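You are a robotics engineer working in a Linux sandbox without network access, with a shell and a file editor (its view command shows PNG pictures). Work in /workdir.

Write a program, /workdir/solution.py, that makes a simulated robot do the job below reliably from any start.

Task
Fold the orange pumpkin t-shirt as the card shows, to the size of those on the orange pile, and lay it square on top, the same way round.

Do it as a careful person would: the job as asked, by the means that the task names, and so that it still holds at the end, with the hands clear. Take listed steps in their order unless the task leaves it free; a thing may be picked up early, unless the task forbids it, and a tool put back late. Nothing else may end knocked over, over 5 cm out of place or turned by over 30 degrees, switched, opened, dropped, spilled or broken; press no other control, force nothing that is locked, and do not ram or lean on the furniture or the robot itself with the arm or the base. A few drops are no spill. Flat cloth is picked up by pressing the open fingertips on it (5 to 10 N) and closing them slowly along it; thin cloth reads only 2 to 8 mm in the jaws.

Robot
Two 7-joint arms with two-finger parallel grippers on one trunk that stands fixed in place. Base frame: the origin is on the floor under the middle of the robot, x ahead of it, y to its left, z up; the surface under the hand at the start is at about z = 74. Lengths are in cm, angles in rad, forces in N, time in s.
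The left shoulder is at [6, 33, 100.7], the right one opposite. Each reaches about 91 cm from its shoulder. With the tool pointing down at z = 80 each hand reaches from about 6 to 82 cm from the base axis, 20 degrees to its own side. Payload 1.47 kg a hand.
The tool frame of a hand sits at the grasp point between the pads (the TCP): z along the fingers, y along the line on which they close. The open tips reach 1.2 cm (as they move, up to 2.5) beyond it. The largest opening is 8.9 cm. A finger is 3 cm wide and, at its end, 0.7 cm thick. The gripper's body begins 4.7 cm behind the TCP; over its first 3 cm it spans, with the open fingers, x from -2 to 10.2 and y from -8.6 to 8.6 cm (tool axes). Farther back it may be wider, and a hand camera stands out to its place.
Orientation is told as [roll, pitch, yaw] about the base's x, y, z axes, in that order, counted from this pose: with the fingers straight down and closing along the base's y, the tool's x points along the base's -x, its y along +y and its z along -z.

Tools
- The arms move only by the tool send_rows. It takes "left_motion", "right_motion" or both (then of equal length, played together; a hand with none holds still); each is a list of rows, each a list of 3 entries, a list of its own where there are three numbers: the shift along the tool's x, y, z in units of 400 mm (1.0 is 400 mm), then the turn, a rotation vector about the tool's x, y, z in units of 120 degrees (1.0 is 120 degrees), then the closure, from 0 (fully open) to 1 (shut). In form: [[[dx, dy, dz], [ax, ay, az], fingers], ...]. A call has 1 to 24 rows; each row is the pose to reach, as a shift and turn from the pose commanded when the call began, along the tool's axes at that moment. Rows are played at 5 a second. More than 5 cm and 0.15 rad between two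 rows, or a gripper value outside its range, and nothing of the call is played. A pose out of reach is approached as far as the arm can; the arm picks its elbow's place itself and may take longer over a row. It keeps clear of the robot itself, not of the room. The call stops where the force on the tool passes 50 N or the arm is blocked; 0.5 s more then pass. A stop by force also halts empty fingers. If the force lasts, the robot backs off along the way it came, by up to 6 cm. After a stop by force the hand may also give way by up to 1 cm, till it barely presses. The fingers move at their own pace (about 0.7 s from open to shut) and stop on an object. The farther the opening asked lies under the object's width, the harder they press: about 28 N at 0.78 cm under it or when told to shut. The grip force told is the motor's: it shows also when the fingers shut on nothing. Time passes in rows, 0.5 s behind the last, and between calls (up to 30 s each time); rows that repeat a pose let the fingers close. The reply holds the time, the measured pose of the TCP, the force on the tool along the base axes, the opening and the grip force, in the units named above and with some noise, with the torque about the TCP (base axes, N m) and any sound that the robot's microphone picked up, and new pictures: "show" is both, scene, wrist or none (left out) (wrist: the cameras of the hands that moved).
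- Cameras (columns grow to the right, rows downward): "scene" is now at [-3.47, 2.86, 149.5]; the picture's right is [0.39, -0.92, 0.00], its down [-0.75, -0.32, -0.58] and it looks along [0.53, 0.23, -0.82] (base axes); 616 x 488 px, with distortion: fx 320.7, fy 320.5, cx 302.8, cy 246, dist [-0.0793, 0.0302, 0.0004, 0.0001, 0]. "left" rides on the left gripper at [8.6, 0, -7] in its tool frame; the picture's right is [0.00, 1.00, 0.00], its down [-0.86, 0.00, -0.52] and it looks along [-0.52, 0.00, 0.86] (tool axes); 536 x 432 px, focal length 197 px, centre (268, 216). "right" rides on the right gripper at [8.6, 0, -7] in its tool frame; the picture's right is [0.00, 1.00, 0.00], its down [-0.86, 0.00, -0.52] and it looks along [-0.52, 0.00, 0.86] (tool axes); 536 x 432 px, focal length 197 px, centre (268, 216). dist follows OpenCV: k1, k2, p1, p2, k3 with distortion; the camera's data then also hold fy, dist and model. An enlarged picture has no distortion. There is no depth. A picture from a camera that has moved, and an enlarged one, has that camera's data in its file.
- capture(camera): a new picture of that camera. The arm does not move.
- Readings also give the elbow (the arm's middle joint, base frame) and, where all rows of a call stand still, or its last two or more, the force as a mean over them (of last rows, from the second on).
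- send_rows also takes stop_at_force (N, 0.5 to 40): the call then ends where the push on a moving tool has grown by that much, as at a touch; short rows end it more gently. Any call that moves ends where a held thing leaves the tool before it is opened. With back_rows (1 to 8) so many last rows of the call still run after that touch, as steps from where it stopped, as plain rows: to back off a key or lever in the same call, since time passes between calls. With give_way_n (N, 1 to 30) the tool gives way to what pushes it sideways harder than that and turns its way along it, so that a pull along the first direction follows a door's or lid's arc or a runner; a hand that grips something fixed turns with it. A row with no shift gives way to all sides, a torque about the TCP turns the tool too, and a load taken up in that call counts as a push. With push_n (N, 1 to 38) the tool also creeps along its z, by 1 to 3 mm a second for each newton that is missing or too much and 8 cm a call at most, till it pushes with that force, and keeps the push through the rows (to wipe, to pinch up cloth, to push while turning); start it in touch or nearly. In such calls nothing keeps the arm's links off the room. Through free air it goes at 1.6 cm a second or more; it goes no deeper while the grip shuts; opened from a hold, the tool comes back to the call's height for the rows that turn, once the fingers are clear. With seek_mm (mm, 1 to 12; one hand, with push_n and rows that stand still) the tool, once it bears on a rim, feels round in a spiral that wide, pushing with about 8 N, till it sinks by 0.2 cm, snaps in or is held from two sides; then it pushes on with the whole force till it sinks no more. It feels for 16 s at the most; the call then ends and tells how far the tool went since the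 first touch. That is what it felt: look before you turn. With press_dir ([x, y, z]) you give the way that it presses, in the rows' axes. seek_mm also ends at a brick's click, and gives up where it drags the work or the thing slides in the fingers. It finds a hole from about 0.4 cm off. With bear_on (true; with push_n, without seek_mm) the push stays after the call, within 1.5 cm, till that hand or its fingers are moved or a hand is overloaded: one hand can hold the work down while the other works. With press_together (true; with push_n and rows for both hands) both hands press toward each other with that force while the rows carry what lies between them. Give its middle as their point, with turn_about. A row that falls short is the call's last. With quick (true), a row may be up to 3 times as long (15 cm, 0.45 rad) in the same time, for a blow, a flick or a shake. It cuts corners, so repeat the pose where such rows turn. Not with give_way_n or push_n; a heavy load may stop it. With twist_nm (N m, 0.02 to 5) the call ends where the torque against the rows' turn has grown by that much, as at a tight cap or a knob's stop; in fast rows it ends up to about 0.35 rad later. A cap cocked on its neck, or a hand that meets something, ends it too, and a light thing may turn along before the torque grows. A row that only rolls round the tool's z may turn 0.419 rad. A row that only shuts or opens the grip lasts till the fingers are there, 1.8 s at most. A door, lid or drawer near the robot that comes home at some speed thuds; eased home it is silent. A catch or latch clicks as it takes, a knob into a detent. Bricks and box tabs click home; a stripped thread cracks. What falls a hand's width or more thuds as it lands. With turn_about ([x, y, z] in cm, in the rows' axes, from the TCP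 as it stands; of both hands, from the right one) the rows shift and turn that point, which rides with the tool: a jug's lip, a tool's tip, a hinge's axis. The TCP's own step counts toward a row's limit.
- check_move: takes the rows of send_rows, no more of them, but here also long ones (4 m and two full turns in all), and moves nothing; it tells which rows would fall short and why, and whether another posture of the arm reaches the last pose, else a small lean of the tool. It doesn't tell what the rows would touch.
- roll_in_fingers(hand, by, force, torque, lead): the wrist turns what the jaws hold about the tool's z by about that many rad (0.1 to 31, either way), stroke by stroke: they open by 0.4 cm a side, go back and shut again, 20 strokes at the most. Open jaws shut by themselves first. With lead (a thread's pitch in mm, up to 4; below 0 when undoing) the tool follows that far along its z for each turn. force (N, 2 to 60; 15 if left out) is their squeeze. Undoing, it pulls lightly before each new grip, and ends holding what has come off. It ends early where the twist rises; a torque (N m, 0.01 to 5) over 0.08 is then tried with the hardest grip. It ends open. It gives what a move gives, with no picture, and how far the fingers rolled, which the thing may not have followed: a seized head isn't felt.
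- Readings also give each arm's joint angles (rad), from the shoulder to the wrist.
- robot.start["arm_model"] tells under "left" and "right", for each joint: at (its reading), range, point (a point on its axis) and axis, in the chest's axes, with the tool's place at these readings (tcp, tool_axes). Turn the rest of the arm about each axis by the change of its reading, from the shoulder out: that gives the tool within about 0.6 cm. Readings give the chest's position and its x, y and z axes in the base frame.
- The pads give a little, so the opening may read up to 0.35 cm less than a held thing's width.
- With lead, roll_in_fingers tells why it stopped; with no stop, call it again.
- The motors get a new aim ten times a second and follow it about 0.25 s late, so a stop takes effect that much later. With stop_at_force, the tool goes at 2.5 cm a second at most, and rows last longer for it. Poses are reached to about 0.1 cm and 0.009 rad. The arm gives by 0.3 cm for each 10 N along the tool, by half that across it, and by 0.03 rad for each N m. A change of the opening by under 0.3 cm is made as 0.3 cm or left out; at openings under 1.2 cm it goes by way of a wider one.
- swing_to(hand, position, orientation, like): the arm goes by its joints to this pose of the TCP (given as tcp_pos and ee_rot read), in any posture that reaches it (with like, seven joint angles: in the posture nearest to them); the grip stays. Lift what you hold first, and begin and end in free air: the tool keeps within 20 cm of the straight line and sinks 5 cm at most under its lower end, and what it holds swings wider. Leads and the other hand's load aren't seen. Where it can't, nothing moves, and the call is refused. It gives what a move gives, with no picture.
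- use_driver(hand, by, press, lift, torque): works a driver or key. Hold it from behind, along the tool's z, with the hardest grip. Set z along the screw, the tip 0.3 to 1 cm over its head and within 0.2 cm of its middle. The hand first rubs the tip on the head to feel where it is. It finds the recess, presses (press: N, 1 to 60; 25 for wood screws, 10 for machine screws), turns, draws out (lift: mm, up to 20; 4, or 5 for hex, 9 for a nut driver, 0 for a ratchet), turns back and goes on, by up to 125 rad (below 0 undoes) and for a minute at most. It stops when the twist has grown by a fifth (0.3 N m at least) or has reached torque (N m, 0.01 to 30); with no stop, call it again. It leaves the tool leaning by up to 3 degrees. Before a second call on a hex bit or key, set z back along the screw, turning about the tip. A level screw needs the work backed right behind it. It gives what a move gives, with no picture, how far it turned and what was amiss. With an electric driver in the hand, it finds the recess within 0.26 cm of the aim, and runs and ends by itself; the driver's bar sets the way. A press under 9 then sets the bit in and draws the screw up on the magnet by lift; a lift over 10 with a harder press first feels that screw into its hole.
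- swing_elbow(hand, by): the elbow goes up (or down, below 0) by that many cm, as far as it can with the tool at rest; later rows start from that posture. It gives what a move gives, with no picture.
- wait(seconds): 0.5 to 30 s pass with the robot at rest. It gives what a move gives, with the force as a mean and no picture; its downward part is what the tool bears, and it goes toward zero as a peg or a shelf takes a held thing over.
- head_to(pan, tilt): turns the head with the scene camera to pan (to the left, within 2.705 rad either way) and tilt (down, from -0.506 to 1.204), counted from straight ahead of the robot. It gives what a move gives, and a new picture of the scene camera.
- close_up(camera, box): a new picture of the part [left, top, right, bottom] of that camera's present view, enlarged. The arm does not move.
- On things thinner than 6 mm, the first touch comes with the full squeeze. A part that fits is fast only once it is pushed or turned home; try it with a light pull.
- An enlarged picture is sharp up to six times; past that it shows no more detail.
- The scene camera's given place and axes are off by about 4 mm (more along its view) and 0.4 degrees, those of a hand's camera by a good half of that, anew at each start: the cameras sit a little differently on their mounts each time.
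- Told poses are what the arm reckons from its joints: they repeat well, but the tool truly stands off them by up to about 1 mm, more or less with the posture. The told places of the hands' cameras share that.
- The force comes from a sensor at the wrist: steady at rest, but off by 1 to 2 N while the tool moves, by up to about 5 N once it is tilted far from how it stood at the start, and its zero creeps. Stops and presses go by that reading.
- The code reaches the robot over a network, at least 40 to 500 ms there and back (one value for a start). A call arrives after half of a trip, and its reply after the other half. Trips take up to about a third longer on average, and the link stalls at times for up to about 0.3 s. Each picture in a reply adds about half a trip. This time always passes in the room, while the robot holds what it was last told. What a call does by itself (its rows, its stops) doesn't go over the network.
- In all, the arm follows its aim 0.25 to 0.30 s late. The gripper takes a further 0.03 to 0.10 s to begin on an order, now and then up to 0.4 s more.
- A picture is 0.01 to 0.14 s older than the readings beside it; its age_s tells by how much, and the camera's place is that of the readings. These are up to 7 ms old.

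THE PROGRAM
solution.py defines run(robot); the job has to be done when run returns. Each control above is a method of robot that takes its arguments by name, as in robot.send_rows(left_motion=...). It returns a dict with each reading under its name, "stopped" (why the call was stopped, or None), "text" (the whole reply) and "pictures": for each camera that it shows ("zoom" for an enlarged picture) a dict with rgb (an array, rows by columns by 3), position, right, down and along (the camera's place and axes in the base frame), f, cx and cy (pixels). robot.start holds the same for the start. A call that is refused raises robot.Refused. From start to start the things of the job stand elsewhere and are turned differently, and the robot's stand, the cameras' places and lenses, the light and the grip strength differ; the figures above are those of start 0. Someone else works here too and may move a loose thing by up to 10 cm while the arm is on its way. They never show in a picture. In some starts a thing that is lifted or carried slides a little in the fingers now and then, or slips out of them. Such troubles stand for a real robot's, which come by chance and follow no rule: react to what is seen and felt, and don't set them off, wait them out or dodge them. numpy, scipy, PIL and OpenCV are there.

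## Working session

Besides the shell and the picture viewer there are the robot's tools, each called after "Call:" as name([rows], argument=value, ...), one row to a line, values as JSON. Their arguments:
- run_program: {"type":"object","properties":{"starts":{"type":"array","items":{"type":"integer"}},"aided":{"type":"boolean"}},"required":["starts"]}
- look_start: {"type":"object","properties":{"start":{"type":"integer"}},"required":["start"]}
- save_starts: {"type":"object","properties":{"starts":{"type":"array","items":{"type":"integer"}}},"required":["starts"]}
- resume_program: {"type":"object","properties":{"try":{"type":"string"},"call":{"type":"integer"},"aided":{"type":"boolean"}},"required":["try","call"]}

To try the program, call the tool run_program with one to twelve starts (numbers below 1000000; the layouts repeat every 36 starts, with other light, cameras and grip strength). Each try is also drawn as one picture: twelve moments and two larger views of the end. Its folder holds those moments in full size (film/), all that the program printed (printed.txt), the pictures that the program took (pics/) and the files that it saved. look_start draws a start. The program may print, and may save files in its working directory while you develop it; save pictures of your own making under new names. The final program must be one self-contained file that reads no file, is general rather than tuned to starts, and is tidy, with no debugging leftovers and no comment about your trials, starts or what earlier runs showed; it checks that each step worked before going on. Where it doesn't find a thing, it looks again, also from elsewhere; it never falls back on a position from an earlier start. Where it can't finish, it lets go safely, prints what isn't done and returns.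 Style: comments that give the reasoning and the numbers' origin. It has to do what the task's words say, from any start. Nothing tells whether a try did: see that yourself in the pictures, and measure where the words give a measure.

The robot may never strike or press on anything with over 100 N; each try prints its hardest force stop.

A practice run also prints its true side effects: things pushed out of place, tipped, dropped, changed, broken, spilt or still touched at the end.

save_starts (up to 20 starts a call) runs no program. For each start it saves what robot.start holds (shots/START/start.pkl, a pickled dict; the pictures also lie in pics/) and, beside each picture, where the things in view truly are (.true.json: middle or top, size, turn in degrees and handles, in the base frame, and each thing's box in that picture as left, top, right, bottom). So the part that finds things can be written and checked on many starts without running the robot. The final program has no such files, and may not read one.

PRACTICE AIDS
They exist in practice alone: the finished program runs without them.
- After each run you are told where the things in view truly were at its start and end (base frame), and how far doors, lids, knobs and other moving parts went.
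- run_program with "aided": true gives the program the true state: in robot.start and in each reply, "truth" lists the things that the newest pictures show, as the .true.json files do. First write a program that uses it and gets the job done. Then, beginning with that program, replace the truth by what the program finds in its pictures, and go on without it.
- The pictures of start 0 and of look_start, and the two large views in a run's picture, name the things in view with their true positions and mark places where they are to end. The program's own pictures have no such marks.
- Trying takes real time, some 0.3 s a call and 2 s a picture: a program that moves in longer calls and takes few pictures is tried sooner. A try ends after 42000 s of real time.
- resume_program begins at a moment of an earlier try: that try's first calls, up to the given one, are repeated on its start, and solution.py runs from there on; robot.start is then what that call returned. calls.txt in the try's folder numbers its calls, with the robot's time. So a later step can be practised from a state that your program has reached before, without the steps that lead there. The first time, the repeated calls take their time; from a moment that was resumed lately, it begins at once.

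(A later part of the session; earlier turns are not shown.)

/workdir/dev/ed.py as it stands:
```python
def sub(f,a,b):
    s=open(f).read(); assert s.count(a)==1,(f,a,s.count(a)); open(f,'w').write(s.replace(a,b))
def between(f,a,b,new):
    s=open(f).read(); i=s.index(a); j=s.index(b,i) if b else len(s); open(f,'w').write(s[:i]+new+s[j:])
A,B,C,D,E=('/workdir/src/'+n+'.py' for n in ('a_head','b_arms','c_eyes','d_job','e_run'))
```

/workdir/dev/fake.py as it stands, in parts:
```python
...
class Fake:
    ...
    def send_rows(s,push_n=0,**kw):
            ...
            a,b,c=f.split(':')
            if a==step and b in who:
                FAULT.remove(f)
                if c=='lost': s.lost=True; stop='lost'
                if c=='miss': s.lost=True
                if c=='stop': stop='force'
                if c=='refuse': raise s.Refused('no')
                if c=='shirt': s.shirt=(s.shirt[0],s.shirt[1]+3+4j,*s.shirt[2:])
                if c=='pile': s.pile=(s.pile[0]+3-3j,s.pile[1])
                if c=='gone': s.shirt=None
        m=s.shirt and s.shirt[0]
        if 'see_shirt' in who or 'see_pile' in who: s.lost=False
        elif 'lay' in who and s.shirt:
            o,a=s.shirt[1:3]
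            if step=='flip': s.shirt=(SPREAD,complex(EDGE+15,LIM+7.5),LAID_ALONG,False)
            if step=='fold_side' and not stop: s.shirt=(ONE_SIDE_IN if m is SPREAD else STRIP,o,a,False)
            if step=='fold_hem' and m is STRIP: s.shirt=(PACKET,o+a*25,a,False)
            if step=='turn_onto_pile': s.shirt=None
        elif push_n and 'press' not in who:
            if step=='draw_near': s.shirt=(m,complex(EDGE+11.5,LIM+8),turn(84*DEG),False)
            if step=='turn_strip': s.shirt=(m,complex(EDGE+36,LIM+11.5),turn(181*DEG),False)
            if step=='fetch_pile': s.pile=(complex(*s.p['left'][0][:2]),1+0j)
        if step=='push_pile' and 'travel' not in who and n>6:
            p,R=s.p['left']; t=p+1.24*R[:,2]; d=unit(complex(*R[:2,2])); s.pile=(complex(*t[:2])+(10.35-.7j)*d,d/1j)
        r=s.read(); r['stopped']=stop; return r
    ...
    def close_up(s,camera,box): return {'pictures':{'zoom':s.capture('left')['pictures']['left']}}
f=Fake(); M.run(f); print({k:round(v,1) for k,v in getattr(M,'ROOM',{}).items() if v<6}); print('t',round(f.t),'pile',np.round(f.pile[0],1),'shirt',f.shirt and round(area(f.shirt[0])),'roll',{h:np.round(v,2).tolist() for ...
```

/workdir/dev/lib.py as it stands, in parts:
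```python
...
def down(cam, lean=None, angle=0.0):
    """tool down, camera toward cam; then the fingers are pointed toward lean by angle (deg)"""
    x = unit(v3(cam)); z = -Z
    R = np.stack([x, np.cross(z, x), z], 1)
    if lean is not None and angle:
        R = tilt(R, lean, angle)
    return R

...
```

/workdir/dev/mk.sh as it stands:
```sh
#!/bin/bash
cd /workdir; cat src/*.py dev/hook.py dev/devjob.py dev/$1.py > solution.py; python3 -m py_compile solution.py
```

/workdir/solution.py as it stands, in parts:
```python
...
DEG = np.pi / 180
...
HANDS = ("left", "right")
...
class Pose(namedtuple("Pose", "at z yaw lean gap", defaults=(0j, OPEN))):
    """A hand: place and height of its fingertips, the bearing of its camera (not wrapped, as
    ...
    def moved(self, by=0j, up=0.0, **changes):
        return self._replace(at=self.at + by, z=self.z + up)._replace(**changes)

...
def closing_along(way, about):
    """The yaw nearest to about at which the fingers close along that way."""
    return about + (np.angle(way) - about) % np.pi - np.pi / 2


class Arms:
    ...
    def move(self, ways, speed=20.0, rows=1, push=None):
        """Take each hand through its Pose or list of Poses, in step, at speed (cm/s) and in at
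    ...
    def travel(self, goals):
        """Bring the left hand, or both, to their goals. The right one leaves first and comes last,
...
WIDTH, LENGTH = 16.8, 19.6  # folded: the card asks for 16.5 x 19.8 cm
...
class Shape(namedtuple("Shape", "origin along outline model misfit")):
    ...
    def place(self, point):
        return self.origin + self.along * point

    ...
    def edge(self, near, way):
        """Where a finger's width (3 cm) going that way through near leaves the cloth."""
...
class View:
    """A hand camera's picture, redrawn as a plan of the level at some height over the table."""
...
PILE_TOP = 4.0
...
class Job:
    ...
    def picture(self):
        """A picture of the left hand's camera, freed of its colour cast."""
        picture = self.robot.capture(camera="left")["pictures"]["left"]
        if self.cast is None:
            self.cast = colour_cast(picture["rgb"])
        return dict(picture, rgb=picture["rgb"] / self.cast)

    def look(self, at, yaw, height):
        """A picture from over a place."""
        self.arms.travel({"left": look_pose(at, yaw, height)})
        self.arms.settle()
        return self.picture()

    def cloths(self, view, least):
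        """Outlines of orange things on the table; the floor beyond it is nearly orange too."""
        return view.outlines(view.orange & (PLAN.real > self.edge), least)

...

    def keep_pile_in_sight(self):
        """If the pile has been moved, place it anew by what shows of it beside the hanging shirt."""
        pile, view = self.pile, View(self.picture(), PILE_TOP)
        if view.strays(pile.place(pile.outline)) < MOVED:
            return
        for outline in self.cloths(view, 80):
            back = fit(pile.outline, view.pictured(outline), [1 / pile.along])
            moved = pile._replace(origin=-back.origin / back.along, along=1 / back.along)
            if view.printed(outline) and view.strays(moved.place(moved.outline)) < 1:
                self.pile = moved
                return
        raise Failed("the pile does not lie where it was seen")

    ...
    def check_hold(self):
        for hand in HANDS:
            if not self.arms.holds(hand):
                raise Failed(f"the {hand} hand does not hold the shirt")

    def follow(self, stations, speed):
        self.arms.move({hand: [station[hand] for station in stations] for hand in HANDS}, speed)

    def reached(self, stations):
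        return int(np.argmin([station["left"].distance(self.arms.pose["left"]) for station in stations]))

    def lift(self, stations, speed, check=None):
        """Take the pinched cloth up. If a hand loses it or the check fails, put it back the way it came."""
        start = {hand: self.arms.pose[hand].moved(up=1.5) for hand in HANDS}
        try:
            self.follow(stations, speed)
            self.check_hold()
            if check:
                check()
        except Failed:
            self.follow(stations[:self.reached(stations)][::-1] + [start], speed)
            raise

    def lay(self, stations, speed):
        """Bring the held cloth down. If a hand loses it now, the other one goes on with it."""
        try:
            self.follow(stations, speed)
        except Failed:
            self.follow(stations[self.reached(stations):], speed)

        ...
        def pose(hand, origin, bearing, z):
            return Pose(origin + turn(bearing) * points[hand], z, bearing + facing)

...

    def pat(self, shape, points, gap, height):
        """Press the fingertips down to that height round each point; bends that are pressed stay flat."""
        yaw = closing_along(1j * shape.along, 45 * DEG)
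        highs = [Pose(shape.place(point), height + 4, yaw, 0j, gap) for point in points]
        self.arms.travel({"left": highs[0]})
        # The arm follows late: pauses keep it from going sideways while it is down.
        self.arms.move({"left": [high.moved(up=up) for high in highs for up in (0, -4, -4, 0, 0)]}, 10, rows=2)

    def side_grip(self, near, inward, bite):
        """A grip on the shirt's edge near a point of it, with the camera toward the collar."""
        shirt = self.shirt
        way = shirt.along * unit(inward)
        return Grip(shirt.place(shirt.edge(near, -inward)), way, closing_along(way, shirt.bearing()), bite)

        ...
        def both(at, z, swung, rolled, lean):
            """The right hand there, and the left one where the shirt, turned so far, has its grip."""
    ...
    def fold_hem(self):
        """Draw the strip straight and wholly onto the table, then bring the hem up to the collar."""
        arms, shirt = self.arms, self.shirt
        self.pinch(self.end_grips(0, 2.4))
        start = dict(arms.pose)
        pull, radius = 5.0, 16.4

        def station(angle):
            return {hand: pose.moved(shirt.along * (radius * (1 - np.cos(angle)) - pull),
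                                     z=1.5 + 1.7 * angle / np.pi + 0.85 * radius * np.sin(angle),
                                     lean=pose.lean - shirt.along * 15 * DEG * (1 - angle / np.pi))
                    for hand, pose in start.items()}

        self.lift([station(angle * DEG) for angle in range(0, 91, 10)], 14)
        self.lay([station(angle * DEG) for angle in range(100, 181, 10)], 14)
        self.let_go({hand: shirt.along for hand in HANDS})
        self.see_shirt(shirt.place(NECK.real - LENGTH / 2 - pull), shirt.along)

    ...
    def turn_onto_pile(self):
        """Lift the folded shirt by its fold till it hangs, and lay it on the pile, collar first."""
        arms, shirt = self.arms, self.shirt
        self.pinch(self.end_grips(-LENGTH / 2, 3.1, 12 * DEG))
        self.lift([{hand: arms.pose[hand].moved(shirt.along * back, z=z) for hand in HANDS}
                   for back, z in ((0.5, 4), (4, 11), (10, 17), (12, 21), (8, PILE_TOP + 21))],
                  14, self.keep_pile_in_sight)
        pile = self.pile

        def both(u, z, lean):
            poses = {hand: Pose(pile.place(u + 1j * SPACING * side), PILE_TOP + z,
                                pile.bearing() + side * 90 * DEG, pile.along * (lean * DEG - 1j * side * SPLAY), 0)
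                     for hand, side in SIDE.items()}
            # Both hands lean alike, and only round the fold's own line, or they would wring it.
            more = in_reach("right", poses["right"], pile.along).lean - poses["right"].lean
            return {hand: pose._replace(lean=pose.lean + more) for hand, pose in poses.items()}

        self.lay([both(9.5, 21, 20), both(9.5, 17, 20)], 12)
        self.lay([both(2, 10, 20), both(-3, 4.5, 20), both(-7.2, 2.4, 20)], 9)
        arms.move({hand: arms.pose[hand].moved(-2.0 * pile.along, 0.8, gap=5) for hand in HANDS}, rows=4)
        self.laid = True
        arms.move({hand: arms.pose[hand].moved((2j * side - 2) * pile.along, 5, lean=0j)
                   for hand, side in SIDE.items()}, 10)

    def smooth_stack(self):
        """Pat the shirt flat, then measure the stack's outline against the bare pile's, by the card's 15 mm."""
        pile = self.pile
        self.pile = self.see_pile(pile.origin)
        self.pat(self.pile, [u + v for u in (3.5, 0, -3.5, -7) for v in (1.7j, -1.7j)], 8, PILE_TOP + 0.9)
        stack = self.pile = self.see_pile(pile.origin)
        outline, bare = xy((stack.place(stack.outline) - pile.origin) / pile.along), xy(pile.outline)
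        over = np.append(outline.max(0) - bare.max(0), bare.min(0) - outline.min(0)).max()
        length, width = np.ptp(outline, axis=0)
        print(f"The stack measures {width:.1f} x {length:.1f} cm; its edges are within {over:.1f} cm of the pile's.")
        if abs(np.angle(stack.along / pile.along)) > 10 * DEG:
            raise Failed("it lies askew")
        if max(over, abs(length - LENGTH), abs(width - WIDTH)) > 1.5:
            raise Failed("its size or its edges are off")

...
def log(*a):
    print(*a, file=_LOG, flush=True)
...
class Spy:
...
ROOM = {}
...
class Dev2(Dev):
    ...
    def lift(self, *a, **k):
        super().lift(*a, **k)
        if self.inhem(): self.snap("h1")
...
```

```bash
cd /workdir && python3 - <<'E'
import sys; sys.path.insert(0,'dev')
from ed import *
between(D,'    def lift(self','    def lay(self','''    def lift(self, stations, speed, look=lambda: None):
        """Take the pinched cloth up and give what a look from there finds. If a hand loses the
        cloth or the look fails, put it back the way it came."""
        start = {hand: self.arms.pose[hand].moved(up=1.5) for hand in HANDS}
        try:
            self.follow(stations, speed)
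            self.check_hold()
            return look()
        except Failed:
            self.follow(stations[:self.reached(stations)][::-1] + [start], speed)
            raise

''')
between(D,'    def pat(self','    def side_grip','''    def pat(self, points):
        """Press the open fingertips on the stack round each point; bends that are pressed stay flat."""
        arms, stack = self.arms, self.pile
        yaw = closing_along(1j * stack.along, 45 * DEG)
        lows = [Pose(stack.place(point), PILE_TOP + 0.9, yaw, 0j, 8) for point in points]  # 0.9: all layers, squeezed
        arms.travel({"left": lows[0].moved(up=4)})
        for low in lows:
            # The robot may take cloth that stays behind for a lost load and stop, which does no harm here.
            with suppress(Failed):
                # The arm follows late: a pause keeps it from going sideways while it is down.
                above = low.moved(up=4)
                arms.move({"left": [arms.pose["left"]._replace(z=above.z), above, low, low, above]}, 10, rows=2)

''')
sub(D,'self.pat(self.pile, [u + v for u in (3.5, 0, -3.5, -7) for v in (1.7j, -1.7j)], 8, PILE_TOP + 0.9)','self.pat([u + v for u in (3.5, 0, -3.5, -7) for v in (1.7j, -1.7j)])')
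sub(D,'''    def keep_pile_in_sight(self):''','''    def see_drift(self, u):
        """How far to the left of where it was seen the strip's middle now lies, at u."""
        shirt = self.shirt
        outlines = self.cloths(View(self.picture(), 1.0), 100)
        now = shirt._replace(outline=(np.concatenate([[], *outlines]) - shirt.origin) / shirt.along)
        return sum(now.edge(u + way * WIDTH / 2, way).imag for way in (1j, -1j)) / 2

    def keep_pile_in_sight(self):''')
sub(D,'''        def station(angle):
            return {hand: pose.moved(shirt.along * (radius * (1 - np.cos(angle)) - pull),''','''        def station(angle, drift=0.0):
            return {hand: pose.moved(shirt.along * (radius * (1 - np.cos(angle)) - pull + 1j * drift),''')
sub(D,'''        self.lift([station(angle * DEG) for angle in range(0, 91, 10)], 14)
        self.lay([station(angle * DEG) for angle in range(100, 181, 10)], 14)''','''        # The pull takes the shoulders up to 1 cm aside; the hem has to follow them, or it would stick out.
        drift = self.lift([station(angle * DEG) for angle in range(0, 91, 10)], 14, lambda: self.see_drift(34 - pull))
        self.lay([station(angle * DEG, drift) for angle in range(100, 181, 10)], 14)''')
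sub(D,'both(9.5, 21, 20), both(9.5, 17, 20)','both(9.85, 21, 20), both(9.85, 17, 20)')
sub(D,'both(2, 10, 20), both(-3, 4.5, 20), both(-7.2, 2.4, 20)','both(2.35, 10, 20), both(-2.65, 4.5, 20), both(-6.85, 2.4, 20)')
E
cat > dev/t_all.py <<'E'
V = dict(watch=False)
_sd = Job.see_drift
def _sd2(self, u):
    r = _sd(self, u); log(f"NOTE drift {r:.2f}"); return r
Job.see_drift = _sd2
_run = run
def run(robot):
    global Job
    Job = Dev
    try: _run(Spy(robot))
    except Exception: log(_tb.format_exc()); raise
    log("NOTE room", {k: round(v, 1) for k, v in ROOM.items() if v < 6})
E
dev/mk.sh t_all && python3 dev/fake.py solution.py 29 -10 42+76j; grep -E "NOTE drift|Error|fold_hem/l" /tmp/fk/start7/log.txt
```

```text
The stack measures 16.0 x 18.4 cm; its edges are within -0.4 cm of the pile's.
{'flip/travel': 4.4, 'flip': 3.6, 'turn_strip/look/travel': 4.7, 'fold_hem/travel': 3.7, 'fold_hem': 3.7, 'fold_hem/look/travel': 3.7, 'turn_onto_pile/travel': 3.7, 'turn_onto_pile': 3.6}
t 312 pile (42+76j) shirt None roll {'left': [-1.56, 2.88], 'right': [-2.55, 2.63]} {'flipl': 0, 'flipr': 0, 'fold_sidel': 0, 'fold_sider': 0, 'fold_heml': 4, 'fold_hemr': 4, 'turn_onto_pilel': 13, 'turn_onto_piler': 13} unused []
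97 send_rows fold_hem/lift t=167.19999999999996 w=1
98 capture fold_hem/lift/<lambda>/_sd2/see_drift/picture t=None w=1
NOTE drift -0.25
99 send_rows fold_hem/lay t=170.09999999999997 w=1
100 send_rows fold_hem/let_go/let_go t=171.39999999999998 w=1
101 send_rows fold_hem/let_go/let_go t=172.7 w=1
NOTE room {'flip/travel': 4.4, 'flip': 3.6, 'turn_strip/look/travel': 4.7, 'fold_hem/travel': 3.7, 'fold_hem': 3.7, 'fold_hem/look/travel': 3.7, 'turn_onto_pile/travel': 3.7, 'turn_onto_pile': 3.6}
```

```bash
cd /workdir && cat src/*.py > /tmp/final.py && for f in flip:lift:lost flip:lay:lost flip:press:shirt fold_side:lift:lost fold_side:lay:lost fold_side:pinch:miss fold_side:press:shirt draw_near:press:shirt turn_strip:press:shirt turn_strip:travel:refuse fold_hem:lift:lost fold_hem:lay:lost fold_hem:lift:shirt fetch_pile:press:pile turn_onto_pile:pinch:pile turn_onto_pile:lift:lost turn_onto_pile:lay:lost turn_onto_pile:lay:stop push_pile:travel:pile push_pile:move:stop flip:lift:gone turn_onto_pile:lift:gone fold_side:let_go:stop; do echo "== $f"; python3 dev/fake.py /tmp/final.py 29 -10 42+76j $f 2>&1 | grep -v '^{}' | sed -E 's/roll.*unused/unused/' | cut -c1-170 | tail -5; done
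```

```text
== flip:lift:lost
Looking again, as lost.
The stack measures 16.0 x 18.4 cm; its edges are within -0.4 cm of the pile's.
t 344 pile (42+76j) shirt None unused []
== flip:lay:lost
The stack measures 16.0 x 18.4 cm; its edges are within -0.4 cm of the pile's.
t 310 pile (42+76j) shirt None unused []
== flip:press:shirt
Looking again, as the cloth does not lie where it was seen.
The stack measures 16.0 x 18.4 cm; its edges are within -0.4 cm of the pile's.
t 328 pile (42+76j) shirt None unused []
== fold_side:lift:lost
Looking again, as lost.
The stack measures 16.0 x 18.4 cm; its edges are within -0.4 cm of the pile's.
t 334 pile (42+76j) shirt None unused []
== fold_side:lay:lost
The stack measures 16.0 x 18.4 cm; its edges are within -0.4 cm of the pile's.
t 310 pile (42+76j) shirt None unused []
== fold_side:pinch:miss
Looking again, as the right hand does not hold the shirt.
The stack measures 16.0 x 18.4 cm; its edges are within -0.4 cm of the pile's.
t 331 pile (42+76j) shirt None unused []
== fold_side:press:shirt
Looking again, as the cloth does not lie where it was seen.
The stack measures 16.0 x 18.4 cm; its edges are within -0.4 cm of the pile's.
t 327 pile (42+76j) shirt None unused []
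== draw_near:press:shirt
Looking again, as the cloth does not lie where it was seen.
The stack measures 16.0 x 18.4 cm; its edges are within -0.4 cm of the pile's.
t 327 pile (42+76j) shirt None unused []
== turn_strip:press:shirt
Looking again, as the cloth does not lie where it was seen.
The stack measures 16.0 x 18.4 cm; its edges are within -0.4 cm of the pile's.
t 339 pile (42+76j) shirt None unused []
== turn_strip:travel:refuse
The stack measures 16.0 x 18.4 cm; its edges are within -0.4 cm of the pile's.
t 309 pile (42+76j) shirt None unused []
== fold_hem:lift:lost
Looking again, as lost.
The stack measures 16.0 x 18.4 cm; its edges are within -0.4 cm of the pile's.
t 344 pile (42+76j) shirt None unused []
== fold_hem:lay:lost
The stack measures 16.0 x 18.4 cm; its edges are within -0.4 cm of the pile's.
t 310 pile (42+76j) shirt None unused []
== fold_hem:lift:shirt
The stack measures 16.0 x 18.4 cm; its edges are within -0.4 cm of the pile's.
t 308 pile (42+76j) shirt None unused []
== fetch_pile:press:pile
Looking again, as the cloth does not lie where it was seen.
The stack measures 16.0 x 18.4 cm; its edges are within -0.4 cm of the pile's.
t 325 pile (45+73j) shirt None unused []
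== turn_onto_pile:pinch:pile
Looking again, as the pile is not to be seen.
Looking again, as the pile is not to be seen.
Looking again, as the pile is not to be seen.
Not done: the shirt does not lie folded and square on the pile, as too many steps have gone wrong.
t 336 pile (42+76j) shirt 310 unused []
== turn_onto_pile:lift:lost
Looking again, as lost.
The stack measures 16.1 x 18.5 cm; its edges are within -0.4 cm of the pile's.
t 348 pile (42+76j) shirt None unused []
== turn_onto_pile:lay:lost
The stack measures 16.0 x 18.4 cm; its edges are within -0.4 cm of the pile's.
t 310 pile (42+76j) shirt None unused []
== turn_onto_pile:lay:stop
The stack measures 16.0 x 18.4 cm; its edges are within -0.4 cm of the pile's.
t 310 pile (42+76j) shirt None unused []
== push_pile:travel:pile
The stack measures 16.0 x 18.4 cm; its edges are within -0.4 cm of the pile's.
t 309 pile (42+76j) shirt None unused []
== push_pile:move:stop
The stack measures 16.0 x 18.4 cm; its edges are within -0.4 cm of the pile's.
t 315 pile (42+76j) shirt None unused []
== flip:lift:gone
Looking again, as the shirt does not lie in any shape of the card.
Not done: the shirt does not lie folded and square on the pile, as the shirt does not lie in any shape of the card.
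t 56 pile (42+76j) shirt None unused []
== turn_onto_pile:lift:gone
The stack measures 16.0 x 18.4 cm; its edges are within -0.4 cm of the pile's.
t 309 pile (42+76j) shirt None unused []
== fold_side:let_go:stop
Looking again, as force.
The stack measures 16.0 x 18.4 cm; its edges are within -0.4 cm of the pile's.
t 308 pile (42+76j) shirt None unused []
```

```bash
cd /workdir && sed -i "s/if c=='pile': s.pile=(s.pile\[0\]+3-3j,s.pile\[1\])/if c.startswith('pile'): s.pile=(s.pile[0]+complex(c[4:] or '3-3j'),s.pile[1])/" dev/fake.py && sed -i "s/if step=='turn_onto_pile': s.shirt=None/if step=='turn_onto_pile': s.shirt=None; s.rel=np.round((sum(complex(*s.p[h][0][:2]) for h in HANDS)\/2-s.pile[0])\/s.pile[1],1)/; s/'unused',FAULT)/'unused',FAULT,getattr(f,'rel',0))/" dev/fake.py && for f in "" turn_onto_pile:pinch:pile3+4j turn_onto_pile:pinch:pile-5+0j turn_onto_pile:pinch:pile5+0j turn_onto_pile:pinch:pile9j turn_onto_pile:pinch:pile-7+7j  turn_onto_pile:pinch:pile7+7j turn_onto_pile:pinch:pile1.2 flip:press:pile-8j fold_hem:press:pile7+0j; do echo "== $f"; python3 dev/fake.py /tmp/final.py 29 -10 42+76j $f 2>&1 | grep -v '^{}' | sed -E 's/roll.*unused/unused/' | cut -c1-170 | tail -4; done
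```

```text
== 
The stack measures 16.0 x 18.4 cm; its edges are within -0.4 cm of the pile's.
t 309 pile (42+76j) shirt None unused [] (9.1-0j)
== turn_onto_pile:pinch:pile3+4j
Looking again, as the pile does not lie where it was seen.
The stack measures 16.0 x 18.4 cm; its edges are within -0.4 cm of the pile's.
t 357 pile (42+76j) shirt None unused [] (9.1-0j)
== turn_onto_pile:pinch:pile-5+0j
The stack measures 16.0 x 18.2 cm; its edges are within 4.4 cm of the pile's.
Not done: the shirt does not lie folded and square on the pile, as its size or its edges are off.
t 308 pile (42+76j) shirt None unused [] (14.1-0j)
== turn_onto_pile:pinch:pile5+0j
Looking again, as the pile does not lie where it was seen.
The stack measures 16.0 x 18.4 cm; its edges are within -0.4 cm of the pile's.
t 359 pile (42+76j) shirt None unused [] (9.1-0j)
== turn_onto_pile:pinch:pile9j
Looking again, as the pile does not lie where it was seen.
The stack measures 16.0 x 18.4 cm; its edges are within -0.4 cm of the pile's.
t 360 pile (42+76j) shirt None unused [] (9.1-0j)
== turn_onto_pile:pinch:pile-7+7j
Looking again, as the pile does not lie where it was seen.
The stack measures 16.0 x 18.4 cm; its edges are within -0.4 cm of the pile's.
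t 360 pile (42+76j) shirt None unused [] (9.1-0j)
== turn_onto_pile:pinch:pile7+7j
Looking again, as the pile does not lie where it was seen.
The stack measures 16.0 x 18.4 cm; its edges are within -0.4 cm of the pile's.
t 360 pile (42+76j) shirt None unused [] (9.1-0j)
== turn_onto_pile:pinch:pile1.2
The stack measures 16.0 x 18.6 cm; its edges are within 0.8 cm of the pile's.
t 309 pile (42+76j) shirt None unused [] (7.9-0j)
== flip:press:pile-8j
The stack measures 16.0 x 18.4 cm; its edges are within -0.4 cm of the pile's.
t 309 pile (42+68j) shirt None unused [] (9.1-0j)
== fold_hem:press:pile7+0j
The stack measures 16.0 x 18.4 cm; its edges are within -0.4 cm of the pile's.
t 310 pile (49.1+76j) shirt None unused [] (9.1-0j)
```

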